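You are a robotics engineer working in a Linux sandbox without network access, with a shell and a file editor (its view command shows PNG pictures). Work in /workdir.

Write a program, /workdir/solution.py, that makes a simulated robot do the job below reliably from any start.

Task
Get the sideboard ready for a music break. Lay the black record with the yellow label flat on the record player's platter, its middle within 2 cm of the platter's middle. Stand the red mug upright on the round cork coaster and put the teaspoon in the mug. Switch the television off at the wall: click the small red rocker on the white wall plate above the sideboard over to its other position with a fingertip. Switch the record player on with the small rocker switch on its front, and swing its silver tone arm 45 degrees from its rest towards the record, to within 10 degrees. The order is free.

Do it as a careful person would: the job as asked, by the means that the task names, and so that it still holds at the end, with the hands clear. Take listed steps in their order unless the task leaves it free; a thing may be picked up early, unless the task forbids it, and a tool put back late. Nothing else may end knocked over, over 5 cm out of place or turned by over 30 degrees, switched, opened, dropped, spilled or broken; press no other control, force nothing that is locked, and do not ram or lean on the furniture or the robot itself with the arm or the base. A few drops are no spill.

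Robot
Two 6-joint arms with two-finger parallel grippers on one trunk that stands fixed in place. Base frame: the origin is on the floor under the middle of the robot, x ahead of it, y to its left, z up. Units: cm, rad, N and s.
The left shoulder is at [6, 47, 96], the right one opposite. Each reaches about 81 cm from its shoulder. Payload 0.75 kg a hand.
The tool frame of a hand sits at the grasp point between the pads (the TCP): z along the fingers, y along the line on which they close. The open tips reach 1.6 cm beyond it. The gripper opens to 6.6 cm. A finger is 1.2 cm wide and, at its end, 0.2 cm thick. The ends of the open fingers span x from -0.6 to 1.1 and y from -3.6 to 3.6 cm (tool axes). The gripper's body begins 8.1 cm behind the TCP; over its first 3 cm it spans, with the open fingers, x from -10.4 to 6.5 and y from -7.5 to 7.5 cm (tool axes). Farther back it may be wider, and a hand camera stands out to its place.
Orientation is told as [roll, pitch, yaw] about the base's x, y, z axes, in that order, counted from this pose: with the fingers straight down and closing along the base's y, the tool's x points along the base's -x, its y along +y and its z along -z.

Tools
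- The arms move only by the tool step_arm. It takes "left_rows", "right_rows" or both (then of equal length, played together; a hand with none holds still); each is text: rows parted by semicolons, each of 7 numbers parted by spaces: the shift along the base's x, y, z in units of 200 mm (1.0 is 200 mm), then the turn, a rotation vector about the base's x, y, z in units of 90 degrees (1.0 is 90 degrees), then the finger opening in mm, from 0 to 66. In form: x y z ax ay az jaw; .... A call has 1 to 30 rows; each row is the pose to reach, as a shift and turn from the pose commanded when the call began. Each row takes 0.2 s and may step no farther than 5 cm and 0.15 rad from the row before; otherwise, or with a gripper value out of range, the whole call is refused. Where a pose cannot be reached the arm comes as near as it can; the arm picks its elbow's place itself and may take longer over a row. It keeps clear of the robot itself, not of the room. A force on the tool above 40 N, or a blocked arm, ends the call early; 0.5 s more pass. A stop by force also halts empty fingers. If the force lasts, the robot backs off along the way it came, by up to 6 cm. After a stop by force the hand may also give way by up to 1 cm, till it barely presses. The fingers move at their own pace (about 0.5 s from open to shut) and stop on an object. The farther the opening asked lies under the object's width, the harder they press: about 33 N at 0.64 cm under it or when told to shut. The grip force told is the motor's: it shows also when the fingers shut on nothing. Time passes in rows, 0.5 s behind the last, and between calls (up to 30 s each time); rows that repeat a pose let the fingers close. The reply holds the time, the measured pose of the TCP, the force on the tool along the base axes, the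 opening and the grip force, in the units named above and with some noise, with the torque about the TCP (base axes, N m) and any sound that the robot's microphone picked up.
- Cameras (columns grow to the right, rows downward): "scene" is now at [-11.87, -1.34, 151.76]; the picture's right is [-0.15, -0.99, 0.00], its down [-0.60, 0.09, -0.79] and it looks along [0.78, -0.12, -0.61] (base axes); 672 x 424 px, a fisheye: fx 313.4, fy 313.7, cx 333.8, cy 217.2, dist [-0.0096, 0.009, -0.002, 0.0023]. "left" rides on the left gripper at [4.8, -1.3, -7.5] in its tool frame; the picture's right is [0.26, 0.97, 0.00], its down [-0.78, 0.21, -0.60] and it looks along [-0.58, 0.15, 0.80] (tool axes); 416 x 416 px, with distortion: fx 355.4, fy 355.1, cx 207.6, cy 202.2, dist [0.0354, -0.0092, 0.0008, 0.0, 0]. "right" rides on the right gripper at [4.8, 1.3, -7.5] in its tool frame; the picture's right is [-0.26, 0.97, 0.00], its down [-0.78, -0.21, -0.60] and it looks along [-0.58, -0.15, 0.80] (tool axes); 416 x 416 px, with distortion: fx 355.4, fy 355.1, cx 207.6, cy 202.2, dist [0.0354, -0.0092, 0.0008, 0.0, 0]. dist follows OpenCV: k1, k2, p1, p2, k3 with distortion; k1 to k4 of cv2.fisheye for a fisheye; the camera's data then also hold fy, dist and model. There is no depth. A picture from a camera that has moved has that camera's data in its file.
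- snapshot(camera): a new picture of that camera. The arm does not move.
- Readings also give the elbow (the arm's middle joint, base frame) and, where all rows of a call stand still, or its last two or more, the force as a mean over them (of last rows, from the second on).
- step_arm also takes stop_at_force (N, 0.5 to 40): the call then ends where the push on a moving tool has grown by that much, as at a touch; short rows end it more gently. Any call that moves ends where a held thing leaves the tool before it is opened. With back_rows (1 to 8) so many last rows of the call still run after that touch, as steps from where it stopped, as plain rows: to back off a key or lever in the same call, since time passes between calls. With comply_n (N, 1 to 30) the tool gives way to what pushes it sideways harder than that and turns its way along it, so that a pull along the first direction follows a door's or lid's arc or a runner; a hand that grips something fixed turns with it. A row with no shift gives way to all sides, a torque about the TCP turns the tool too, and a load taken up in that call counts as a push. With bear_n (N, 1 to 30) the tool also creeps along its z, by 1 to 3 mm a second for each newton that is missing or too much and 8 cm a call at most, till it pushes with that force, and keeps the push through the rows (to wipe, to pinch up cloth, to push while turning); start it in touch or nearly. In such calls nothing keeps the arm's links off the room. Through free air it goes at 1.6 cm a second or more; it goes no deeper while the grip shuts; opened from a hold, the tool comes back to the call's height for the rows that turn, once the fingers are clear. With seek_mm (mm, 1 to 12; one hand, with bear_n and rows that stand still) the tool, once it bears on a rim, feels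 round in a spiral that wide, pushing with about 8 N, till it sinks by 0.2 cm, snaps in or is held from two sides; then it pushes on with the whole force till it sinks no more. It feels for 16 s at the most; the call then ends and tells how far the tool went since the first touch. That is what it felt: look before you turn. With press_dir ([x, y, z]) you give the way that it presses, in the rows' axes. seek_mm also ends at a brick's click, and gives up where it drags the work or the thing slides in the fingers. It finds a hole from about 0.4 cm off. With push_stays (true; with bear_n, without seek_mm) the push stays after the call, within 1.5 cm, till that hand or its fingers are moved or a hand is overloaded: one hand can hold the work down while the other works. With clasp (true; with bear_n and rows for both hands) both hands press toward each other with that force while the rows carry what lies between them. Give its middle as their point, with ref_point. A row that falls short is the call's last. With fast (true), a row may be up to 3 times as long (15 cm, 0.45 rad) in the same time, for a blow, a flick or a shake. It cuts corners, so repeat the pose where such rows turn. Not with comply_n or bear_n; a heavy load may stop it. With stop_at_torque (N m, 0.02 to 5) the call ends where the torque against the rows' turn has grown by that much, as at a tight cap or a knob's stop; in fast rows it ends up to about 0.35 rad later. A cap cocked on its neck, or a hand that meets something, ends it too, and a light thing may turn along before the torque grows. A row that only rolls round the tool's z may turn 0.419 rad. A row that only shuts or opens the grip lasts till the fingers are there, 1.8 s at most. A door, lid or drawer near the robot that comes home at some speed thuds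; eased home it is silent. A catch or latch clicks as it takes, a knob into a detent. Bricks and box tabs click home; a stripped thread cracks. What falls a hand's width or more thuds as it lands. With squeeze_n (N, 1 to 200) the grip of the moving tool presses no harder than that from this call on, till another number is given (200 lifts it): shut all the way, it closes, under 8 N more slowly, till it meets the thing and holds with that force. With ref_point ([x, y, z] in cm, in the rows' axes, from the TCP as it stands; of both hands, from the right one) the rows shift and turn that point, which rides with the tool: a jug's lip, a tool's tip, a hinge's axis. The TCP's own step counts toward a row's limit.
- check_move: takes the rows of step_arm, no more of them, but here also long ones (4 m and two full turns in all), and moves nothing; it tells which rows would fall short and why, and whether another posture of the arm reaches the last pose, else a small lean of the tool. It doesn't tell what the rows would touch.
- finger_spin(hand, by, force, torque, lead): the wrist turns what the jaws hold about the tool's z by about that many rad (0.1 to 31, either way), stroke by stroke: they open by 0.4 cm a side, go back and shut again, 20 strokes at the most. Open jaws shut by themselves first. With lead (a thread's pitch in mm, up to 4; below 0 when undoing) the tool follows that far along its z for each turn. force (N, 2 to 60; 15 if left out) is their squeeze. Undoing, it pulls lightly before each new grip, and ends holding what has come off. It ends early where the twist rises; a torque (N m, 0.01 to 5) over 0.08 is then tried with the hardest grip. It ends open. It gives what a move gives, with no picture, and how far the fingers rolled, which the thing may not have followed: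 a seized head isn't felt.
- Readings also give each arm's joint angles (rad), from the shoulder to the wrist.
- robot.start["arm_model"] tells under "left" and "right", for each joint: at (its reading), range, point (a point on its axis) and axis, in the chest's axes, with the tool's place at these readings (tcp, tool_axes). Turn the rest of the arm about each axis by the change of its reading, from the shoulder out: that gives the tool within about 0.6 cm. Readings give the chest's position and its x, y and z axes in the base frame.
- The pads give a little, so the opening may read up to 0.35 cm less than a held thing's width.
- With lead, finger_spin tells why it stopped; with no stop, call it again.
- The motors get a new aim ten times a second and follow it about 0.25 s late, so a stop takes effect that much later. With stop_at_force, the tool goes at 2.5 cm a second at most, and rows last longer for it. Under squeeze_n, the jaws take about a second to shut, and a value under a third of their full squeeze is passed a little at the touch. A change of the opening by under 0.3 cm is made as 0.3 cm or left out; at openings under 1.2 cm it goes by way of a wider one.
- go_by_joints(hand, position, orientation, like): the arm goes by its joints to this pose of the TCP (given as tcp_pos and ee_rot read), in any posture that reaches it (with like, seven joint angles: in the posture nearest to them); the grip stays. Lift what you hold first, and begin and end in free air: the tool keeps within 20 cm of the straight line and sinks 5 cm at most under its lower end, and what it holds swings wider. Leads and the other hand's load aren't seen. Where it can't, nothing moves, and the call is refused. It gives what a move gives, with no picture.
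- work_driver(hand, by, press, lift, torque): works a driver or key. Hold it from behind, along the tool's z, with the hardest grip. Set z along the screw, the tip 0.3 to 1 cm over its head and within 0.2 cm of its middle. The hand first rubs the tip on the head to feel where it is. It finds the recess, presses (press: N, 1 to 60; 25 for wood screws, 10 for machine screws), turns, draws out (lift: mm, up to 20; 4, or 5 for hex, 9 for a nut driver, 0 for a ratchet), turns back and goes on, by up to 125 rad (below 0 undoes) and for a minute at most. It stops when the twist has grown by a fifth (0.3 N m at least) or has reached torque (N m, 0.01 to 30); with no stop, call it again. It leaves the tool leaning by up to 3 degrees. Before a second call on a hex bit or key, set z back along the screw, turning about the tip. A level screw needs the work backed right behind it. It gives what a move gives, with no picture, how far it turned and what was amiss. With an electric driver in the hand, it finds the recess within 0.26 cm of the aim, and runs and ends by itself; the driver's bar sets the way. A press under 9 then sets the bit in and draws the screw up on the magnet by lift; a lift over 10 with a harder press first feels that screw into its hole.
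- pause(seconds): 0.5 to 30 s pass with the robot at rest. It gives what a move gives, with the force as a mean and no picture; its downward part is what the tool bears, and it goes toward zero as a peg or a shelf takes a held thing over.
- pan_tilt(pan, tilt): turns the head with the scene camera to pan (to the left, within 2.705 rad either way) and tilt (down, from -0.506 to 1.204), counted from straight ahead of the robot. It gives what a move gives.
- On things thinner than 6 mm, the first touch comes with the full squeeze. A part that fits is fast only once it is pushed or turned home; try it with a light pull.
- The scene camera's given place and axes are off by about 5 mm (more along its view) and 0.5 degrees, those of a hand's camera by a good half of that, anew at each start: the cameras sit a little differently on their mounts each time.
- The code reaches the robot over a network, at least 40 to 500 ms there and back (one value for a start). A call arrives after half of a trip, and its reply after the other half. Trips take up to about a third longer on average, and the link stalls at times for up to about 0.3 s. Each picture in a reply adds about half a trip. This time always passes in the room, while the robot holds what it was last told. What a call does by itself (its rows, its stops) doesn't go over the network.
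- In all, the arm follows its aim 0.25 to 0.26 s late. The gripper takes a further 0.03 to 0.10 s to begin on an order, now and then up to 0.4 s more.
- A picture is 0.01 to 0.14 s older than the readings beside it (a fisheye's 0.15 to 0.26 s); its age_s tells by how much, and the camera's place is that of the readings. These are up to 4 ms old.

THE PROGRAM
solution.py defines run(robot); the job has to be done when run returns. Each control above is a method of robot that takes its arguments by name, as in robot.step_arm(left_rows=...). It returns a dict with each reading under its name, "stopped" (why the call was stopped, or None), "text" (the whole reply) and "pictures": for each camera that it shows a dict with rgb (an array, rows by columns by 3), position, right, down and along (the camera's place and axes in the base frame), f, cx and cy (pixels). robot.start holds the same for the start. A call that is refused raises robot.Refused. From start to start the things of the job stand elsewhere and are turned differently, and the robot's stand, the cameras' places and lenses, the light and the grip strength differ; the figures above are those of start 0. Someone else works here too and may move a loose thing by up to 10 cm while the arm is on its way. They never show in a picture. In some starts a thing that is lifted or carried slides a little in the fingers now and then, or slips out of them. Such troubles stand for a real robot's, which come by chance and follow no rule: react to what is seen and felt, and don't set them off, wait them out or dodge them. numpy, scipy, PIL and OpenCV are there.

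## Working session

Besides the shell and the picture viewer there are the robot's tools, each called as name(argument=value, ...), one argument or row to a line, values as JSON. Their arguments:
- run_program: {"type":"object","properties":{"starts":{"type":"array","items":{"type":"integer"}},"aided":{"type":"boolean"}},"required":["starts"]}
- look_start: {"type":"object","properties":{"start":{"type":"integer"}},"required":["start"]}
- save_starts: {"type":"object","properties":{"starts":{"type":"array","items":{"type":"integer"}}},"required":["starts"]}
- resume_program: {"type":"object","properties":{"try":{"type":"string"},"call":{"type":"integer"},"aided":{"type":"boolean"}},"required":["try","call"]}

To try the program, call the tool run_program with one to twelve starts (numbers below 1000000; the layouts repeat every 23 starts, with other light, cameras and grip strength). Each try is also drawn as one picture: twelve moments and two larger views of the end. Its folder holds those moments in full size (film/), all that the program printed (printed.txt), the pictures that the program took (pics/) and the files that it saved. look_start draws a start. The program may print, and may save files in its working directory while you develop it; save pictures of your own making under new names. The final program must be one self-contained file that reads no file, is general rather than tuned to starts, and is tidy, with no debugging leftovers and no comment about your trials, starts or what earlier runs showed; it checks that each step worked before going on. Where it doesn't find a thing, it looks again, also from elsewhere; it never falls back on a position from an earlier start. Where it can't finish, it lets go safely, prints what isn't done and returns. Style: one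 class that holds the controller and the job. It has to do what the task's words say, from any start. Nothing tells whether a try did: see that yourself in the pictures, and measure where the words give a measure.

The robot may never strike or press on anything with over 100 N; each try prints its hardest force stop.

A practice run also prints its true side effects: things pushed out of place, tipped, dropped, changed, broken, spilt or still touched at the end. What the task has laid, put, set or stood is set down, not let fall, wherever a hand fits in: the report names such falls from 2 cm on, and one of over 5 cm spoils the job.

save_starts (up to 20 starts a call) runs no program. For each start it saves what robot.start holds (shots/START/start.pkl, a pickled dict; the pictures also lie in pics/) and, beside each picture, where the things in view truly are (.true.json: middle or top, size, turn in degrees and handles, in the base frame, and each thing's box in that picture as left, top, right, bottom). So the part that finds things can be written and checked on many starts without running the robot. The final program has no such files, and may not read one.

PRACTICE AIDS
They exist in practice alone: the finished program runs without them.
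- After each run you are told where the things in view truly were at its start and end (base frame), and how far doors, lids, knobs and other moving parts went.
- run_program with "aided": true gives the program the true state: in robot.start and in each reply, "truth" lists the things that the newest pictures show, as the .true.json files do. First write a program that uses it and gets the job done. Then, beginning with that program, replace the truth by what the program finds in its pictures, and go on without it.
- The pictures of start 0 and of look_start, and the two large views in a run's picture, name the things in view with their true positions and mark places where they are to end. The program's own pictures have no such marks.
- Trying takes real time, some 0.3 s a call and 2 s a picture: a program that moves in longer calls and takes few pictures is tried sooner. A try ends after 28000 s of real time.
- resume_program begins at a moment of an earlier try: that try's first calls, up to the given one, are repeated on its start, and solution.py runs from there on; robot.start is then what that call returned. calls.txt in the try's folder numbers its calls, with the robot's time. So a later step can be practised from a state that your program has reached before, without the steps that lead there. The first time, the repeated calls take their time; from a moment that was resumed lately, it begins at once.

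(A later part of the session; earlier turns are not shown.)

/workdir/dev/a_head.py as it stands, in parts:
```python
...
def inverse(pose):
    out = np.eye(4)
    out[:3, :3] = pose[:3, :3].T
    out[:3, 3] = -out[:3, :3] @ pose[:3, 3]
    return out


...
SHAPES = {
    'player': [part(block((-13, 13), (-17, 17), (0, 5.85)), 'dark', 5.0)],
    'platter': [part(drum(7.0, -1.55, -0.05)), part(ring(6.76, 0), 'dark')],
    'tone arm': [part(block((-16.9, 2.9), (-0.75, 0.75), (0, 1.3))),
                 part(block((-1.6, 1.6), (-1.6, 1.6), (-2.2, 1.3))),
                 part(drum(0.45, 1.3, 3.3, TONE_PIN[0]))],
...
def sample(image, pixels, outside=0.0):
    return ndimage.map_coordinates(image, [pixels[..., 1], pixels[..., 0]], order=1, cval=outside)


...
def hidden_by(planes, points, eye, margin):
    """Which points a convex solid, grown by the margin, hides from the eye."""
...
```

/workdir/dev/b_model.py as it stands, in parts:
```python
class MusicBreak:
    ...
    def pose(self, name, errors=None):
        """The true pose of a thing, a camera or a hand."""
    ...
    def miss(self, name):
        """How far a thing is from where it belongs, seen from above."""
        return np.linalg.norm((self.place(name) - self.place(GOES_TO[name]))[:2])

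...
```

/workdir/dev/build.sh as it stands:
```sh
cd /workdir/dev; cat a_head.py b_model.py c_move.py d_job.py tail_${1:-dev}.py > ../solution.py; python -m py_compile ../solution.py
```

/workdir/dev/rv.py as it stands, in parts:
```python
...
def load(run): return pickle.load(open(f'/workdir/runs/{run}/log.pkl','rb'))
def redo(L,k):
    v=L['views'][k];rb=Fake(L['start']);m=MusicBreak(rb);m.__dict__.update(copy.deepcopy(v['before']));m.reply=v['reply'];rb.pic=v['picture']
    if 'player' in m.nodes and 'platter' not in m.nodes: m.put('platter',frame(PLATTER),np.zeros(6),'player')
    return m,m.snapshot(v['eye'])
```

View /workdir/dev/s.png

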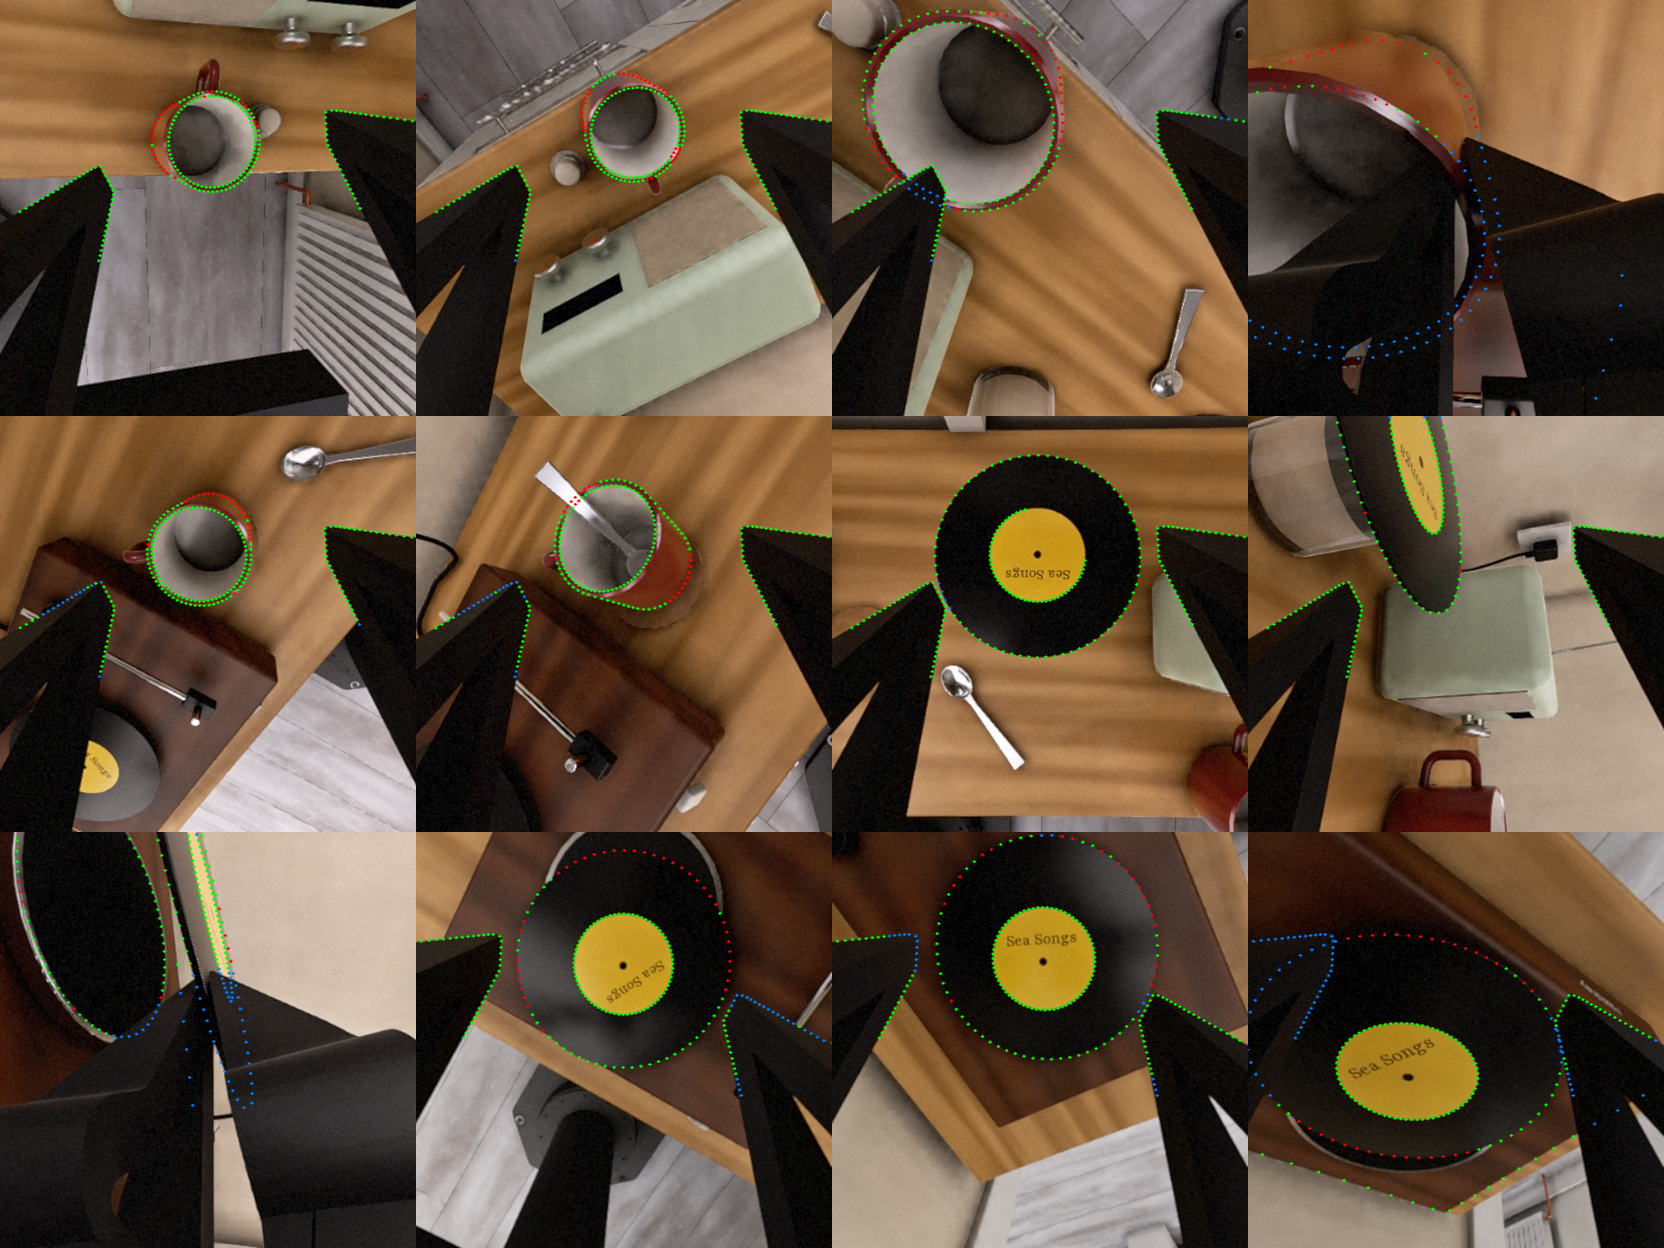

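```bash
cd /workdir/dev; cat > ed.py <<'E'
class Ed:
    def __init__(s,p): s.p='/workdir/dev/'+p;s.s=open(s.p).read()
    def __call__(s,a,b):
        assert s.s.count(a)==1,(s.s.count(a),a);s.s=s.s.replace(a,b);open(s.p,'w').write(s.s)
A,B,C,D,T=(Ed(p) for p in('a_head.py','b_model.py','c_move.py','d_job.py','tail_dev.py'))
E
python - <<'E'
from ed import *
B("self.miss('mug') < 3:","self.miss('mug') < 6:")
B("""                rows = np.einsum('ni,nij->nj', normals, slopes)
""","""                free = sample(view['free'], pixels) > 0.99
                shown = [name for name in names if (free & (owners == name)).sum() >= 8]
                there &= np.isin(owners, shown + [view['eye']])
                rows = np.einsum('ni,nij->nj', normals, slopes)
""")
B("""        free = sample(view['free'], pixels) > 0.99
        shares = {name: good[free & (owners == name)].mean() for name in names if (free & (owners == name)).sum() >= 8}
""","""        shares = {name: good[free & (owners == name)].mean() for name in shown}
""")
D("hidden_by(behind['planes'] @ inverse(pose), world, eye, 0.5)","hidden_by(body['planes'] @ inverse(pose), 2 * world - eye, eye, 0.3)")
D("behind=SHAPES[name][0]","body=SHAPES[name][0]")
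D("beside=(), behind=None","beside=(), body=None")
D("            if behind:\n","            if body:\n")
D("""        regrip = inverse(held) @ inverse(self.pose(hand)) @ self.pose(name)
        _, near, end = [self.pose(support) @ pose @ held @ inverse(regrip) @ inverse(held) for pose in placing[1]]
""","""        slid = held @ inverse(self.pose(name)) @ self.pose(hand)
        _, near, end = [self.pose(support) @ pose @ slid for pose in placing[1]]
""")
D("clearness > 0.15:","clearness > 0.22:")
E
sh build.sh
```

```text
(no output)
```

run_program(
  starts=[0,1,2,6],
)

```text
start 0: the program ran to its end; ended at 330 s after 183 calls; force stops 1, the hardest at 40 N; side effects: none; picture: runs/009_start0/film.png
truly, at the start (base frame, cm): sea songs record middle [60.0, -31.0, 78.1], turned 90.0 degrees; record player platter top [52.4, 16.0, 76.4], turned 90.0 degrees; red mug middle [40.6, -42.8, 73.5], turned -25.0 degrees; cork coaster middle [65.4, -14.0, 69.3], turned 93.0 degrees; teaspoon middle [40.6, -33.0, 69.3], turned -102.0 degrees; television fused spur switch middle [75.4, -29.3, 96.8], turned to 12.0 degrees (shut -12.0, open 12.0); record player switch middle [38.9, 0.0, 72.4], turned to -12.0 degrees (shut -12.0, open 12.0); tone arm middle [50.9, 0.0, 77.7], turned to 0.0 degrees (shut 0.0, open 55.0); platter middle [52.4, 16.0, 75.8], turned to 0.0 degrees (shut 0.0, open 360.0); record player middle [52.4, 12.0, 72.9], turned -90.0 degrees
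truly, at the end (base frame, cm): sea songs record middle [52.6, 16.0, 76.5], turned 152.0 degrees; record player platter top [52.4, 16.0, 76.4], turned 93.0 degrees; red mug middle [65.9, -11.9, 74.1], turned 111.0 degrees; cork coaster middle [65.4, -14.0, 69.3], turned 93.0 degrees; teaspoon middle [68.3, -13.5, 76.1], turned 97.0 degrees; television fused spur switch middle [75.4, -29.3, 96.8], turned to -1.1 degrees (shut -12.0, open 12.0); record player switch middle [38.9, 0.0, 72.4], turned to -12.0 degrees (shut -12.0, open 12.0); tone arm middle [53.8, 7.0, 77.7], turned to 44.5 degrees (shut 0.0, open 55.0); television button middle [70.9, -64.0, 110.5], slid to -0.0 (shut 0.0, open 0.2); volume dial middle [47.4, -59.0, 73.5], turned to 0.0 degrees (shut 0.0, open 240.0); tuning dial middle [47.4, -65.0, 73.5], turned to 0.0 degrees (shut 0.0, open 270.0); house blend capsule middle [40.0, -58.0, 70.3], turned 90.0 degrees; radio middle [54.4, -56.0, 85.5], turned -90.0 degrees
truly, parts that move: television fused spur switch turns from -12 (shut) to 12 (open) degrees: 12 at the start, -1.1 to 12 on the way, -1.1 at the end; record player switch turns from -12 (shut) to 12 (open) degrees: -12 at the start, -12 to -12 on the way, -12 at the end; tone arm turns from 0 (shut) to 55 (open) degrees: 0 at the start, 0 to 44.5 on the way, 44.5 at the end; platter turns from 0 (shut) to 360 (open) degrees: 0 at the start, 0 to 5.7 on the way, 3.5 at the end; volume dial turns from 0 (shut) to 240 (open) degrees: 0 at the start, 0 to 0 on the way, 0 at the end; tuning dial turns from 0 (shut) to 270 (open) degrees: 0 at the start, 0 to 0 on the way, 0 at the end; left games cupboard door turns from 0 (shut) to 95 (open) degrees: 0 at the start, 0 to 0 on the way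, 0 at the end; record drawer slides from 0 (shut) to 300 (open) mm: 0 at the start, 0 to 0 on the way, 0 at the end
Trying again: cannot make out how the wall rocker stands
Trying again: cannot make out how the wall rocker stands
Trying again: cannot make out how the wall rocker stands
Trying again: cannot make out how the wall rocker stands
Trying again: cannot make out how the wall rocker stands
Trying again: cannot make out how the wall rocker stands
Trying again: cannot make out how the wall rocker stands
Trying again: cannot make out how the wall rocker stands
Trying again: cannot reach the player rocker
Trying again: cannot reach the player rocker
Trying again: cannot reach the player rocker
Trying again: cannot reach the player rocker
Trying again: cannot reach the player rocker
Trying again: cannot make out how the player rocker stands
Trying again: cannot make out how the player rocker stands
Trying again: cannot reach the player rocker
Trying again: cannot reach the player rocker
Trying again: cannot reach the player rocker
Not done: switch the television off (cannot make out how the wall rocker stands).
Not done: switch the player on (cannot reach the player rocker).

start 1: the program ran to its end; ended at 622 s after 360 calls; force stops 2, the hardest at 67 N; side effects: sea record on the floor; sea record is still touched; sea record doesn't lie flat; picture: runs/009_start1/film.png
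truly, at the start (base frame, cm): sea songs record middle [65.0, -36.0, 78.1], turned 90.0 degrees; record player platter top [57.4, 11.0, 76.4], turned 90.0 degrees; red mug middle [48.8, -35.6, 73.5], turned -68.0 degrees; cork coaster middle [61.9, -19.8, 69.3], turned 51.0 degrees; teaspoon middle [45.6, -20.9, 69.3], turned -75.0 degrees; record player switch middle [43.9, -5.0, 72.4], turned to -12.0 degrees (shut -12.0, open 12.0); tone arm middle [55.9, -5.0, 77.7], turned to 0.0 degrees (shut 0.0, open 55.0); platter middle [57.4, 11.0, 75.8], turned to 0.0 degrees (shut 0.0, open 360.0); record player middle [57.4, 7.0, 72.9], turned -90.0 degrees
truly, at the end (base frame, cm): sea songs record middle [7.0, 14.4, 11.6], turned 2.0 degrees; record player platter top [57.4, 11.0, 76.4], turned 177.0 degrees; red mug middle [63.5, -21.1, 74.1], turned -30.0 degrees; cork coaster middle [62.0, -19.8, 69.3], turned 51.0 degrees; teaspoon middle [63.6, -18.9, 76.2], turned 147.0 degrees; record player switch middle [43.9, -5.0, 72.4], turned to 12.0 degrees (shut -12.0, open 12.0); tone arm middle [58.9, 2.1, 77.7], turned to 45.5 degrees (shut 0.0, open 55.0); house blend capsule middle [45.0, -63.0, 70.3], turned 90.0 degrees; volume dial middle [52.4, -64.0, 73.5], turned to 0.0 degrees (shut 0.0, open 240.0)
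truly, parts that move: record player switch turns from -12 (shut) to 12 (open) degrees: -12 at the start, -12 to 12 on the way, 12 at the end; tone arm turns from 0 (shut) to 55 (open) degrees: 0 at the start, 0 to 45.7 on the way, 45.5 at the end; platter turns from 0 (shut) to 360 (open) degrees: 0 at the start, -2225.9 to 15.7 on the way, -2225.9 at the end; volume dial turns from 0 (shut) to 240 (open) degrees: 0 at the start, 0 to 0 on the way, 0 at the end; tuning dial turns from 0 (shut) to 270 (open) degrees: 0 at the start, 0 to 0 on the way, 0 at the end; left games cupboard door turns from 0 (shut) to 95 (open) degrees: 0 at the start, 0 to 0 on the way, 0 at the end; television fused spur switch turns from -12 (shut) to 12 (open) degrees: 12 at the start, -12 to 12 on the way, -12 at the end; right games cupboard door turns from 0 (shut) to 95 (open) degrees: 0 at the start, 0 to 0 on the way, 0 at the end
Trying again: the record is no longer where it was
Trying again: the record is no longer where it was
Trying again: the record is no longer where it was
Trying again: the record is no longer where it was
Trying again: the record is no longer where it was
Trying again: the record is no longer where it was
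Trying again: the record is no longer where it was
Trying again: the record is no longer where it was
Trying again: the record is no longer where it was
Trying again: neither hand can get a view of the coaster
Trying again: neither hand can get a view of the coaster
Trying again: neither hand can get a view of the coaster
Trying again: neither hand can get a view of the coaster
Trying again: neither hand can get a view of the coaster
Trying again: neither hand can get a view of the coaster
Trying again: neither hand can get a view of the coaster
Trying again: neither hand can get a view of the coaster
Trying again: neither hand can get a view of the coaster
Trying again: the spoon is not in the fingers
Trying again: neither hand can get a view of the room
Trying again: cannot make out how the wall rocker stands
Trying again: cannot make out how the wall rocker stands
Trying again: the right arm was stopped (stopped in row 7 (right hand): the force on the tool passed its limit at 44 N (the readings are from after the stop); the commanded pose is now the measured one)
Not done: lay the record on the platter (the record is no longer where it was).
Not done: stand the mug on the coaster (neither hand can get a view of the coaster).

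start 2: the program ran to its end; ended at 944 s after 514 calls; force stops 2, the hardest at 48 N; side effects: sea record doesn't lie flat; picture: runs/009_start2/film.png
truly, at the start (base frame, cm): sea songs record middle [60.0, -11.0, 78.1], turned 90.0 degrees; record player platter top [52.4, 36.0, 76.4], turned 90.0 degrees; red mug middle [38.6, -29.3, 73.5], turned -176.0 degrees; cork coaster middle [62.3, 8.1, 69.3], turned 82.0 degrees; teaspoon middle [44.4, -7.4, 69.3], turned 23.0 degrees; record player switch middle [38.9, 20.0, 72.4], turned to -12.0 degrees (shut -12.0, open 12.0); tone arm middle [50.9, 20.0, 77.7], turned to 0.0 degrees (shut 0.0, open 55.0); tuning dial middle [47.4, -45.0, 73.5], turned to 0.0 degrees (shut 0.0, open 270.0); platter middle [52.4, 36.0, 75.8], turned to 0.0 degrees (shut 0.0, open 360.0); record player middle [52.4, 32.0, 72.9], turned -90.0 degrees
truly, at the end (base frame, cm): sea songs record middle [43.8, 30.8, 76.2], turned 164.0 degrees; record player platter top [52.4, 36.0, 76.4], turned 81.0 degrees; red mug middle [42.9, -32.7, 73.5], turned 132.0 degrees; cork coaster middle [62.3, 8.1, 69.3], turned 82.0 degrees; teaspoon middle [44.7, -34.8, 75.1], turned 51.0 degrees; record player switch middle [38.9, 20.0, 72.4], turned to -12.0 degrees (shut -12.0, open 12.0); tone arm middle [53.7, 26.9, 77.7], turned to 44.0 degrees (shut 0.0, open 55.0); tuning dial middle [47.5, -45.0, 73.5], turned to 0.0 degrees (shut 0.0, open 270.0)
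truly, parts that move: record player switch turns from -12 (shut) to 12 (open) degrees: -12 at the start, -12 to -12 on the way, -12 at the end; tone arm turns from 0 (shut) to 55 (open) degrees: 0 at the start, 0 to 44 on the way, 44 at the end; tuning dial turns from 0 (shut) to 270 (open) degrees: 0 at the start, 0 to 0 on the way, 0 at the end; platter turns from 0 (shut) to 360 (open) degrees: 0 at the start, -10.2 to 0 on the way, -9 at the end; volume dial turns from 0 (shut) to 240 (open) degrees: 0 at the start, 0 to 0 on the way, -0 at the end; left games cupboard door turns from 0 (shut) to 95 (open) degrees: 0 at the start, 0 to 0 on the way, 0 at the end; record drawer slides from 0 (shut) to 300 (open) mm: 0 at the start, 0 to 0 on the way, 0 at the end; television fused spur switch turns from -12 (shut) to 12 (open) degrees: 12 at the start, -11.9 to 12 on the way, -5.7 at the end
Trying again: neither arm can bring the record to the platter
Trying again: neither arm can bring the record to the platter
Trying again: neither arm can bring the record to the platter
Trying again: neither arm can bring the record to the platter
Trying again: neither arm can bring the record to the platter
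Trying again: neither arm can bring the record to the platter
Trying again: neither arm can bring the record to the platter
Trying again: the record is no longer where it was
Trying again: neither arm can bring the record to the platter
Trying again: the right arm finds no clear way
Trying again: the mug is no longer where it was
Trying again: something is in the way at the mug
Trying again: something is in the way at the mug
Trying again: something is in the way at the mug
Trying again: the right arm was stopped (stopped in row 5 (right hand): the force on the tool passed its limit at 40 N (the readings are from after the stop); the commanded pose is now the measured one)
Trying again: the mug is no longer where it was
Trying again: neither hand can get a view of the room
Trying again: the mug is no longer where it was
Trying again: neither hand can get a view of the room
Trying again: neither hand can get a view of the room
Trying again: neither hand can get a view of the room
Trying again: neither hand can get a view of the room
Trying again: the right arm was stopped (stopped in row 7 (right hand): the force on the tool passed its limit at 48 N (the readings are from after the stop); the commanded pose is now the measured one)
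Trying again: cannot reach the player rocker
Trying again: cannot reach the player rocker
Trying again: cannot reach the player rocker
Trying again: cannot reach the player rocker
Trying again: cannot reach the player rocker
Trying again: cannot reach the player rocker
Trying again: cannot reach the player rocker
Trying again: cannot reach the player rocker
Trying again: cannot reach the player rocker
Trying again: cannot reach the player rocker
Not done: lay the record on the platter (neither arm can bring the record to the platter).
Not done: stand the mug on the coaster (neither hand can get a view of the room).
Not done: switch the player on (cannot reach the player rocker).

start 6: the program ran to its end; ended at 376 s after 226 calls; force stops 2, the hardest at 52 N; side effects: none; picture: runs/009_start6/film.png
truly, at the start (base frame, cm): sea songs record middle [65.0, -31.0, 78.1], turned 90.0 degrees; record player platter top [57.4, 16.0, 76.4], turned 90.0 degrees; red mug middle [46.8, -41.7, 73.5], turned -88.0 degrees; cork coaster middle [58.3, -15.3, 69.3], turned 39.0 degrees; teaspoon middle [45.8, -26.6, 69.3], turned 3.0 degrees; television fused spur switch middle [80.4, -29.3, 96.8], turned to 12.0 degrees (shut -12.0, open 12.0); record player switch middle [43.9, 0.0, 72.4], turned to -12.0 degrees (shut -12.0, open 12.0); tone arm middle [55.9, 0.0, 77.7], turned to 0.0 degrees (shut 0.0, open 55.0); platter middle [57.4, 16.0, 75.8], turned to 0.0 degrees (shut 0.0, open 360.0)
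truly, at the end (base frame, cm): sea songs record middle [57.8, 15.9, 76.5], turned 174.0 degrees; record player platter top [57.4, 16.0, 76.4], turned 112.0 degrees; red mug middle [60.3, -15.5, 74.1], turned -27.0 degrees; cork coaster middle [58.3, -15.3, 69.3], turned 39.0 degrees; teaspoon middle [61.1, -15.0, 76.3], turned 80.0 degrees; record player switch middle [43.9, 0.0, 72.4], turned to 5.6 degrees (shut -12.0, open 12.0); tone arm middle [58.8, 7.0, 77.7], turned to 44.3 degrees (shut 0.0, open 55.0); house blend capsule middle [45.0, -58.0, 70.3], turned 90.0 degrees
truly, parts that move: television fused spur switch turns from -12 (shut) to 12 (open) degrees: 12 at the start, -12 to 12 on the way, -12 at the end; record player switch turns from -12 (shut) to 12 (open) degrees: -12 at the start, -12 to 5.6 on the way, 5.6 at the end; tone arm turns from 0 (shut) to 55 (open) degrees: 0 at the start, 0 to 44.3 on the way, 44.3 at the end; platter turns from 0 (shut) to 360 (open) degrees: 0 at the start, -8491.9 to 0.1 on the way, -8491.9 at the end; volume dial turns from 0 (shut) to 240 (open) degrees: 0 at the start, 0 to 0 on the way, 0 at the end; tuning dial turns from 0 (shut) to 270 (open) degrees: 0 at the start, 0 to 0 on the way, 0 at the end; left games cupboard door turns from 0 (shut) to 95 (open) degrees: 0 at the start, 0 to 0 on the way, 0 at the end; record drawer slides from 0 (shut) to 300 (open) mm: 0 at the start, 0 to 0 on the way, 0 at the end
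Trying again: the right arm was stopped (stopped in row 7 (right hand): the force on the tool passed its limit at 40 N (the readings are from after the stop); the commanded pose is now the measured one)
Trying again: cannot make out how the player rocker stands
Trying again: cannot make out how the player rocker stands
Trying again: cannot make out how the player rocker stands
Trying again: cannot make out how the player rocker stands
Trying again: cannot make out how the player rocker stands
Trying again: cannot make out how the player rocker stands
Trying again: cannot make out how the player rocker stands
```

```bash
cd /workdir/runs; cat > ../dev/tr.sh <<'E'
# tr.sh run from to : trace between robot times, without the plain moves unless $4
awk -v a=$2 -v b=$3 '{t=substr($1,2)+0} t>=a&&t<=b' /workdir/runs/$1/trace.txt | sed 's/np.float64//g; s/  */ /g' | grep -v "${4:-^$}" | grep -v '{} z2 0 NONE' | cut -c1-170
E
sh ../dev/tr.sh 009_start1 0 75 'go_b'
```

```text
[0] >> search player wall plate record radio
[1] 1 pan_ r [ 31.78 -27.28 112.35] jaw 6.59 F [-0.5, 0.0, -1.8] 
[6] view 0 scene {'player': 0.98, 'platter': 0.97} z2 1 ok
[6] find 0 player True score 0.54 [58.16 8.12 69. ] 0
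[6] view 0 scene {'wall rocker': 1.0} z2 1 ok
[6] find 0 wall plate True score 0.00 [ 80.79 -33.27 97.2 ] 0
[6] view 0 scene {'record': 1.0} z2 13 ok
[6] find 0 record True score 0.99 [ 65.18 -34.77 78.5 ] 0
[6] find 0 radio True score 0.87 [ 60. -59.5 69. ] 0
[6] find 0 mug True score 0.95 [ 49. -33. 69.] 0
[6] turn 0 red 290.0 0.07
[6] find 0 coaster True score 0.86 [ 63. -19. 69.] 0
[6] find 0 spoon True score 0.36 [ 47. -19.5 69. ] 7
[6] >> lay_record
[6] >> inspect record
[10] view 1 right {'player': 0.79, 'platter': 1.0} z2 7 ok
[13] view 2 right {'platter': 1.0, 'player rocker': 0.12, 'record': 0.99} z2 2 ok
[18] view 3 right {'player': 1.0, 'platter': 0.98, 'record': 1.0} z2 8 ok
[20] view 4 right {'record': 1.0} z2 2 ok
[20] find 4 record True score 0.99 [ 65.19 -35.3 78.58] 0
[20] >> pick record right
[28] view 5 right {'record': 0.96} z2 12 ok
[29] 11 step r [ 54.81 -26.34 82.02] jaw 4.0 F [-10.2, -12.1, 9.0] 
[31] 12 step r [ 55.82 -27.33 78.76] jaw 4.0 F [-12.6, -9.9, 10.4] 
[31] glide err [-0.08 -0.02 -0.14] rot 0.1
[32] 13 step r [ 55.87 -27.3 78.79] jaw 4.0 F [-7.3, -6.7, 1.7] 
[32] glide err [-0.03 0.01 -0.11] rot 0.3
[34] 14 step r [ 58.75 -29.67 78.73] jaw 4.0 F [-14.0, -9.3, 9.2] 
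[34] glide err [ 0.02 0.01 -0.17] rot 0.5
[35] 15 step r [ 58.84 -29.57 78.79] jaw 0.11 F [-13.7, -9.2, 9.7] 
[36] 16 step r [ 58.52 -29.84 82.68] jaw 0.11 F [13.1, 11.0, -12.8] 
[36] glide err [-0.22 -0.15 -0.71] rot 0.6
[36] >> holds right
[36] view 6 right {'record': 0.91} z2 1 ok
[36] << holds True
[36] >> set_down record platter right
[40] >> holds right
[40] view 7 right {'platter': 0.95, 'record': 0.65} z2 6 ok
[40] << holds True
[40] view 8 scene {'player': 1.0, 'wall rocker': 1.0, 'record': 0.56} z2 1 ok
[42] 19 step r [46.73 7.27 82.76] jaw 0.11 F [-2.9, -3.4, -5.6] 
[42] glide err [-0.03 0.02 -0.32] rot 0.6
[43] 20 step r [46.8 7.18 82.87] jaw 0.11 F [9.8, 18.9, -10.0] 
[43] glide err [ 0.04 -0.06 -0.21] rot 0.2
[46] 21 step r [46.71 7.57 79.55] jaw 0.59 F [-10.7, -16.0, 9.9] 
[46] glide err [-0.21 0.26 1.21] rot 1.2
[47] 22 step r [46.7 7.55 79.51] jaw 1.81 F [-0.9, -1.8, 0.0] 
[50] 23 step r [42.15 5.1 86.43] jaw 1.81 F [9.3, 17.4, -9.8] 
[50] glide err [ 0.02 -0.1 -0.18] rot 0.4
[52] 24 step r [42.05 4.97 86.38] jaw 6.55 F [6.1, 10.3, -8.7] 
[52] >> lay_record
[52] >> inspect record
[58] view 9 left {'player': 0.93, 'player rocker': 1.0, 'record': 0.07} z2 10 ok
[62] view 10 left {'player': 0.94, 'record': 0.38} z2 2 ok
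[65] view 11 left {'player': 0.9, 'record': 0.43} z2 3 ok
[67] view 12 left {'player': 0.75} z2 1 ok
[67] view 12 left {'record': 0.57} z2 6 ok
[67] find 12 record True score 0.30 [49.29 8.76 75.65] 0
[67] >> pick record right
```

View /workdir/runs/009_start1/film.png

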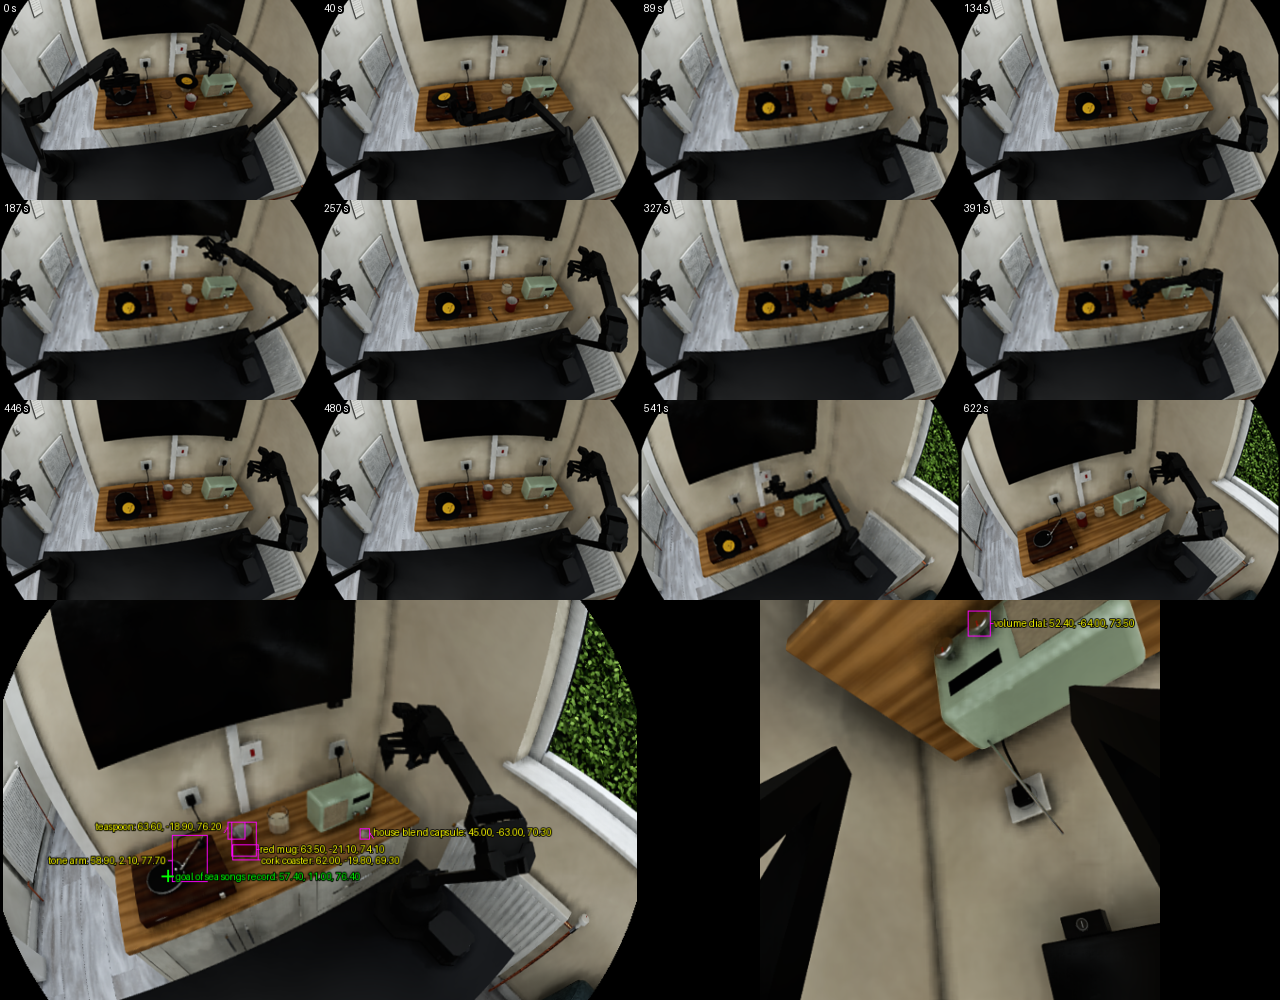

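```bash
cd /workdir/runs; sh ../dev/tr.sh 009_start1 75 400 'go_b\|step\|glide\|pan_' | head -90
```

```text
[77] view 13 right {'player': 1.0, 'player rocker': 0.82, 'record': 0.08} z2 5 ok
[77] !! RuntimeError('the record is no longer where it was')
[77] >> lay_record
[77] >> inspect record
[85] view 14 left {'player': 0.94} z2 1 ok
[85] view 14 left {'record': 0.52} z2 3 ok
[85] find 14 record True score 1.00 [49.05 8.93 76.94] 0
[85] >> pick record right
[95] view 15 right {'player': 1.0, 'record': 0.22} z2 0 ok
[95] !! RuntimeError('the record is no longer where it was')
[95] >> lay_record
[95] >> inspect record
[103] view 16 left {'player': 1.0} z2 1 ok
[103] view 16 left {'record': 0.36} z2 3 NONE
[103] view 16 left {'record': 0.4} z2 1 NONE
[103] view 16 left {'record': 0.37} z2 0 NONE
[103] find 16 record False score 0.98
[103] >> search record
[108] view 17 scene {'player': 1.0, 'platter': 0.59, 'player rocker': 1.0, 'wall rocker': 1.0} z2 1 ok
[108] view 17 scene {'record': 0.53} z2 6 ok
[108] find 17 record True score 1.00 [46.51 8.33 79.34] 0
[110] view 18 left {'player': 0.93, 'platter': 0.95, 'player rocker': 1.0} z2 5 ok
[110] view 18 left {'record': 0.59} z2 4 ok
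[110] find 18 record True score 0.79 [49.37 8.8 76.95] 0
[110] >> pick record right
[120] view 19 right {'player': 1.0, 'record': 0.25} z2 0 ok
[120] !! RuntimeError('the record is no longer where it was')
[120] >> lay_record
[120] >> inspect record
[129] view 20 left {'player': 0.56} z2 1 ok
[129] view 20 left {'record': 0.28} z2 3 NONE
[129] view 20 left {'record': 0.3} z2 1 NONE
[129] view 20 left {'record': 0.3} z2 1 NONE
[129] find 20 record False score 0.99
[129] >> search record
[134] view 21 scene {'player': 1.0, 'platter': 0.59, 'player rocker': 1.0, 'wall rocker': 1.0} z2 0 ok
[134] view 21 scene {'record': 0.48} z2 11 NONE
[134] view 21 scene {'record': 0.53} z2 6 ok
[134] find 21 record True score 1.00 [46.64 8.3 79.38] 0
[137] view 22 left {'player': 0.86, 'platter': 0.87} z2 2 ok
[137] view 22 left {'record': 0.42} z2 3 NONE
[137] view 22 left {'record': 0.42} z2 1 NONE
[137] view 22 left {'record': 0.45} z2 1 NONE
[137] find 22 record False score 0.99
[137] >> search record
[142] view 23 scene {'player': 1.0, 'platter': 0.59, 'player rocker': 1.0, 'wall rocker': 1.0} z2 0 ok
[142] view 23 scene {'record': 0.5} z2 11 ok
[142] find 23 record True score 1.00 [46.94 8.34 79.12] 0
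[144] view 24 left {'player': 0.9, 'platter': 0.85, 'wall rocker': 0.93} z2 1 ok
[144] view 24 left {'record': 0.35} z2 4 NONE
[144] view 24 left {'record': 0.32} z2 2 NONE
[144] view 24 left {'record': 0.33} z2 0 NONE
[144] find 24 record False score 0.97
[144] >> search record
[149] view 25 scene {'player': 1.0, 'platter': 0.59, 'player rocker': 1.0, 'wall rocker': 1.0} z2 0 ok
[149] view 25 scene {'record': 0.5} z2 11 ok
[149] find 25 record True score 1.00 [47.02 8.37 79.07] 0
[152] view 26 left {'player': 1.0, 'platter': 1.0} z2 2 ok
[152] view 26 left {'record': 0.54} z2 1 ok
[152] find 26 record True score 0.99 [48.93 9.07 77.21] 0
[152] >> pick record right
[162] view 27 right {'player': 1.0, 'record': 0.17} z2 0 ok
[162] !! RuntimeError('the record is no longer where it was')
[162] >> lay_record
[162] >> inspect record
[170] view 28 left {'player': 0.97, 'player rocker': 1.0} z2 1 ok
[170] view 28 left {'record': 0.41} z2 2 NONE
[170] view 28 left {'record': 0.4} z2 1 NONE
[170] view 28 left {'record': 0.4} z2 1 NONE
[170] find 28 record False score 0.87
[170] >> search record
[176] view 29 scene {'player': 1.0, 'platter': 0.59, 'player rocker': 1.0, 'wall rocker': 1.0} z2 0 ok
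[176] view 29 scene {'record': 0.5} z2 11 ok
[176] find 29 record True score 1.00 [46.95 8.35 79.21] 0
[179] view 30 left {'player': 0.97, 'platter': 0.96} z2 1 ok
[179] view 30 left {'record': 0.53} z2 1 ok
[179] find 30 record True score 0.99 [48.79 8.77 77.39] 0
[179] >> pick record right
[190] view 31 right {'player': 1.0, 'record': 0.18} z2 0 ok
[190] !! RuntimeError('the record is no longer where it was')
[190] >> lay_record
[190] >> inspect record
[197] view 32 left {'player': 1.0, 'player rocker': 1.0} z2 2 ok
[197] view 32 left {'record': 0.6} z2 3 ok
[197] find 32 record True score 0.86 [49.66 8.84 76.65] 0
[197] >> pick record right
[207] view 33 right {'player': 1.0, 'record': 0.23} z2 1 ok
[207] !! RuntimeError('the record is no longer where it was')
[207] >> lay_record
[207] >> inspect record
```

```bash
cd /workdir/runs; sh ../dev/tr.sh 009_start2 0 110 'go_b' | head -70; grep -n '!!' 009_start2/trace.txt | cut -c1-100 | head -24
```

```text
[0] >> search player wall plate record radio
[1] 1 pan_ r [ 35.12 -68.83 104.82] jaw 6.59 F [2.4, -2.4, 1.8] 
[5] view 0 scene {'player': 1.0, 'platter': 1.0} z2 3 ok
[5] find 0 player True score 0.54 [54.2 32.79 69. ] 0
[5] view 0 scene {'wall rocker': 1.0} z2 1 ok
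[5] find 0 wall plate True score 0.00 [76.49 -9.55 97.79] 0
[5] view 0 scene {'record': 1.0} z2 14 ok
[5] find 0 record True score 1.00 [ 60.09 -11.01 79.61] 0
[5] find 0 radio True score 0.80 [ 56. -36. 69.] 0
[5] find 0 mug True score 0.98 [ 42.5 -29.5 69. ] 0
[5] turn 0 red 195.0 0.09
[5] find 0 coaster True score 0.85 [64. 8.5 69. ] 0
[5] find 0 spoon True score 0.28 [46. -7. 69.] 120
[5] >> lay_record
[5] >> inspect record
[10] view 1 right {'player': 0.95, 'platter': 1.0, 'player rocker': 1.0} z2 6 ok
[14] view 2 right {'record': 1.0} z2 4 ok
[20] view 3 right {'player': 0.89, 'platter': 1.0} z2 2 ok
[23] view 4 right {} z2 1 NONE
[23] view 4 right {'record': 1.0} z2 2 ok
[23] find 4 record True score 0.97 [ 60.87 -11.21 78.46] 0
[23] >> pick record left
[31] view 5 left {'player': 0.91, 'platter': 1.0, 'record': 0.97} z2 12 ok
[34] view 6 left {'record': 1.0} z2 5 ok
[37] view 7 left {'player': 1.0, 'platter': 1.0} z2 2 ok
[41] view 8 left {'record': 0.97} z2 3 ok
[43] 17 step l [51.46 -1.45 82.6 ] jaw 4.0 F [-9.2, 10.0, 8.2] 
[44] 18 step l [51.49 -3.06 79.69] jaw 4.0 F [-8.6, 11.8, 9.9] 
[44] glide err [ 0.05 0.07 -0.01] rot 0.4
[46] 19 step l [54.19 -5.34 79.49] jaw 4.0 F [-12.9, 15.6, 8.9] 
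[46] glide err [-0.07 0.17 -0.21] rot 0.5
[47] 20 step l [54.35 -5.39 79.73] jaw 0.16 F [-12.7, 12.8, 8.7] 
[49] 21 step l [54.23 -5.18 82.5 ] jaw 0.08 F [13.0, -15.5, -13.8] 
[49] glide err [-0.04 0.33 -1.7 ] rot 1.4
[49] >> holds left
[49] view 9 left {'record': 0.98} z2 1 ok
[49] << holds True
[49] >> set_down record platter left
[53] >> holds left
[53] view 10 left {'platter': 0.88, 'record': 0.93} z2 3 ok
[53] << holds True
[53] view 11 scene {'player': 1.0, 'player rocker': 1.0, 'wall rocker': 1.0, 'record': 0.75} z2 2 ok
[55] 24 step l [41.61 30.52 82.3 ] jaw 0.08 F [2.2, -0.1, 4.1] 
[55] glide err [-0.2 0.13 0.18] rot 0.5
[56] 25 step l [41.95 30.18 82.27] jaw 0.08 F [-6.4, 7.2, 7.5] 
[56] glide err [ 0.14 -0.2 0.15] rot 0.1
[58] 26 step l [42.09 30.13 78.11] jaw 0.54 F [-5.2, 2.5, 10.4] 
[58] glide err [ 0.25 -0.27 0.59] rot 1.1
[60] 27 step l [42.17 30.12 78.23] jaw 1.81 F [0.7, -1.5, 0.4] 
[63] 28 step l [37.41 27.68 84.68] jaw 1.81 F [6.7, -9.3, -11.0] 
[63] glide err [-0. 0.2 -0.09] rot 0.5
[64] 29 step l [37.37 27.73 84.78] jaw 6.59 F [4.9, -7.7, -11.4] 
[64] >> lay_record
[64] >> inspect record
[66] view 12 left {'player': 0.71} z2 3 ok
[66] view 12 left {'record': 0.59} z2 8 ok
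[66] find 12 record True score 0.17 [44.65 31.24 75.64] 0
[66] >> inspect mug
[74] view 13 right {'mug': 0.77} z2 2 ok
[74] find 13 mug True score 0.33 [ 41.28 -29.36 69. ] 0
[74] turn 13 red 185.0 0.14
[74] >> set_aside mug
[77] view 14 scene {'player': 0.97, 'player rocker': 1.0, 'wall rocker': 1.0, 'record': 0.37} z2 1 ok
[77] !! RuntimeError('neither arm can bring the record to the platter')
[77] >> lay_record
[77] >> inspect record
[89] view 15 left {'player': 0.95, 'player rocker': 1.0} z2 2 ok
[89] view 15 left {'record': 0.69} z2 2 ok
[89] find 15 record True score 0.97 [44.68 31.1 76.54] 0
[89] >> inspect mug
87:[77] !! RuntimeError('neither arm can bring the record to the platter')
104:[96] !! RuntimeError('neither arm can bring the record to the platter')
121:[114] !! RuntimeError('neither arm can bring the record to the platter')
138:[135] !! RuntimeError('neither arm can bring the record to the platter')
155:[158] !! RuntimeError('neither arm can bring the record to the platter')
172:[179] !! RuntimeError('neither arm can bring the record to the platter')
189:[201] !! RuntimeError('neither arm can bring the record to the platter')
199:[221] !! RuntimeError('the record is no longer where it was')
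217:[234] !! RuntimeError('neither arm can bring the record to the platter')
253:[285] !! RuntimeError('the right arm finds no clear way')
290:[325] !! RuntimeError('the mug is no longer where it was')
319:[354] !! RuntimeError('something is in the way at the mug')
349:[387] !! RuntimeError('something is in the way at the mug')
381:[421] !! RuntimeError('something is in the way at the mug')
433:[470] !! RuntimeError('the right arm was stopped (stopped in row 5 (right hand): the force on th
482:[512] !! RuntimeError('the mug is no longer where it was')
531:[549] !! RuntimeError('neither hand can get a view of the room')
570:[580] !! RuntimeError('the mug is no longer where it was')
610:[611] !! RuntimeError('neither hand can get a view of the room')
634:[631] !! RuntimeError('neither hand can get a view of the room')
686:[669] !! RuntimeError('neither hand can get a view of the room')
851:[810] !! RuntimeError('neither hand can get a view of the room')
905:[856] !! RuntimeError('the right arm was stopped (stopped in row 7 (right hand): the force on th
960:[898] !! RuntimeError('cannot reach the player rocker')
```

```bash
cd /workdir/runs; sh ../dev/tr.sh 009_start2 235 355 'pan_' | head -110
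```

```text
[250] 66 go_b l [50.31 23.47 95.78] jaw 6.59 F [-15.5, 8.3, -2.1] 
[252] 67 go_b l [55.9 13.68 87.82] jaw 6.59 F [-24.1, 14.3, -1.0] 
[252] view 38 left {'player': 0.92} z2 1 ok
[252] view 38 left {'coaster': 0.74} z2 4 ok
[252] find 38 coaster True score 0.78 [63.95 7.67 69. ] 0
[252] >> inspect mug
[255] 68 go_b l [49.95 24.42 95.46] jaw 6.59 F [17.9, -9.2, 2.1] 
[257] 69 go_b l [ 32.46 54.52 111.83] jaw 6.59 F [11.2, 1.9, 7.3] 
[260] 70 go_b r [ 31.67 -28.52 94.79] jaw 6.59 F [1.6, 1.7, 6.7] 
[260] view 39 right {'mug': 0.86} z2 9 ok
[260] find 39 mug True score 0.66 [ 42.3 -29.34 69. ] 0
[260] turn 39 red 185.0 0.12
[260] >> set_aside mug
[264] 71 go_b r [ 31.07 -57.79 112.35] jaw 6.59 F [1.5, -0.3, -8.6] 
[264] view 40 scene {'player': 0.97, 'player rocker': 1.0, 'wall rocker': 1.0, 'record': 0.33} z2 0 ok
[264] >> pick mug right
[273] 72 go_b r [ 40.91 -33.7 88.62] jaw 6.59 F [4.2, -1.3, 7.9] 
[274] 73 go_b r [ 40.91 -33.62 82.63] jaw 6.59 F [3.7, 1.9, 6.4] 
[274] view 41 right {'wall rocker': 1.0, 'mug': 0.81} z2 11 ok
[275] 74 step r [ 40.93 -33.9 82.21] jaw 3.59 F [-0.8, -0.2, 4.8] 
[277] 75 step r [ 42.59 -33.2 80.13] jaw 3.59 F [-7.2, -2.5, 7.8] 
[277] glide err [ 0.03 -0.02 -0.02] rot 0.4
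[279] 76 step r [ 43.73 -32.77 76.87] jaw 3.59 F [-10.8, -4.3, 14.6] 
[279] glide err [0.15 0.04 0.27] rot 0.8
[280] 77 step r [ 43.84 -32.6 76.87] jaw 1.08 F [-10.0, -5.3, 11.1] 
[281] 78 step r [ 43.13 -32.92 80.42] jaw 0.65 F [8.5, 3.8, -15.7] 
[281] glide err [-0.45 -0.1 -0.68] rot 1.3
[281] >> holds right
[281] view 42 right {'mug': 0.87} z2 8 ok
[281] << holds True
[281] >> set_down mug free spot right
[285] 79 go_b r [ 42.78 -23.13 82.93] jaw 0.65 F [-9.6, -7.8, 2.4] 
[285] !! RuntimeError('the right arm finds no clear way')
[285] >> holds right
[285] view 43 right {'mug': 0.59} z2 1 ok
[285] << holds True
[289] 80 go_b r [ 30.98 -30.67 91.29] jaw 0.65 F [9.8, 7.2, -4.4] 
[292] 81 go_b r [ 43.62 -32.78 81.09] jaw 0.65 F [-9.5, -2.4, 5.8] 
[294] 82 step r [ 44.05 -32.84 77.56] jaw 0.62 F [-14.4, -5.7, 23.8] 
[294] glide err [ 0.46 -0.03 0.96] rot 1.6
[296] 83 step r [ 44.15 -32.88 77.62] jaw 3.43 F [1.8, 0.1, 1.7] 
[298] 84 step r [ 40.05 -34.36 86.03] jaw 3.43 F [10.0, 3.5, -10.3] 
[298] glide err [0.09 0.02 0.39] rot 0.7
[301] 85 step r [ 40.19 -34.29 86.26] jaw 6.59 F [1.7, 0.6, 4.2] 
[301] >> stand_mug
[301] >> inspect coaster
[304] 86 go_b r [ 30.91 -57.73 112.33] jaw 6.59 F [1.3, 0.7, -8.6] 
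[306] 87 go_b l [54.06 8.67 87.68] jaw 6.59 F [-16.2, 11.9, 1.7] 
[306] view 44 left {'coaster': 0.86} z2 4 ok
[306] find 44 coaster True score 0.79 [63.77 7.96 69. ] 0
[306] >> inspect mug
[306] >> search mug
[310] 89 go_b l [ 32.49 54.6 111.64] jaw 6.59 F [10.5, 3.4, 5.9] 
[310] view 45 scene {'player': 0.97, 'player rocker': 1.0, 'wall rocker': 1.0, 'record': 0.33} z2 0 ok
[310] find 45 mug True score 0.98 [ 44. -30. 69.] 0
[310] turn 45 red 215.0 0.07
[313] 90 go_b r [ 44.02 -28.59 97.31] jaw 6.59 F [-13.9, -10.8, -4.5] 
[313] view 46 right {'mug': 0.94} z2 0 ok
[313] find 46 mug True score 0.24 [ 43.17 -29.56 69. ] 0
[313] turn 46 red 160.0 0.08
[313] >> set_aside mug
[317] 91 go_b r [ 30.98 -57.62 112.34] jaw 6.59 F [8.6, -2.2, 10.0] 
[317] view 47 scene {'player': 0.97, 'player rocker': 1.0, 'wall rocker': 1.0, 'record': 0.33} z2 0 ok
[317] >> pick mug right
[325] 92 go_b r [ 39.97 -32.16 83.13] jaw 6.59 F [2.5, 2.4, 4.6] 
[325] view 48 right {'mug': 0.09} z2 12 NONE
[325] !! RuntimeError('the mug is no longer where it was')
[325] >> stand_mug
[325] >> inspect coaster
[328] 93 go_b r [ 30.96 -57.66 112.32] jaw 6.59 F [2.1, 0.2, -8.9] 
[331] 94 go_b l [58.31 15.93 87.76] jaw 6.59 F [-20.1, 15.1, 0.5] 
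[331] view 49 left {'player': 0.86} z2 4 ok
[331] view 49 left {'coaster': 0.79} z2 2 ok
[331] find 49 coaster True score 0.86 [63.89 7.7 69. ] 0
[331] >> inspect mug
[334] 95 go_b l [ 32.24 54.58 111.71] jaw 6.59 F [11.0, 0.5, 7.0] 
[336] 96 go_b r [ 37.67 -31. 96.64] jaw 6.59 F [1.5, 0.5, 6.9] 
[336] view 50 right {'mug': 0.8} z2 1 ok
[336] find 50 mug True score 0.53 [ 44.42 -32.82 69. ] 0
[336] turn 50 red 165.0 0.23
[336] >> set_aside mug
[339] 97 go_b r [ 31.1 -57.65 112.4 ] jaw 6.59 F [1.5, 0.1, -8.6] 
[339] view 51 scene {'player': 0.97, 'player rocker': 1.0, 'wall rocker': 1.0, 'record': 0.33} z2 0 ok
[339] >> pick mug right
[347] 98 go_b r [ 40.71 -35.52 88.63] jaw 6.59 F [1.4, 1.6, 5.3] 
[348] 99 go_b r [ 40.76 -35.38 82.57] jaw 6.59 F [2.8, 2.7, 4.2] 
[348] view 52 right {'mug': 0.84} z2 1 ok
[349] 100 step r [ 40.63 -35.54 82.34] jaw 3.59 F [-1.2, -1.8, 4.2] 
[351] 101 step r [ 42.73 -35.79 80.18] jaw 3.59 F [-7.7, -5.1, 7.3] 
[351] glide err [ 0.15 -0.06 0.04] rot 0.2
[351] 102 step r [ 42.52 -35.78 80.07] jaw 3.59 F [5.5, 3.8, -1.2] 
[351] glide err [-0.06 -0.04 -0.07] rot 0.3
[354] 103 step r [ 44.09 -35.71 77.66] jaw 3.56 F [-9.9, -6.6, 21.2] 
[354] glide err [0.46 0.3 1.06] rot 2.3
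[354] !! RuntimeError('something is in the way at the mug')
```

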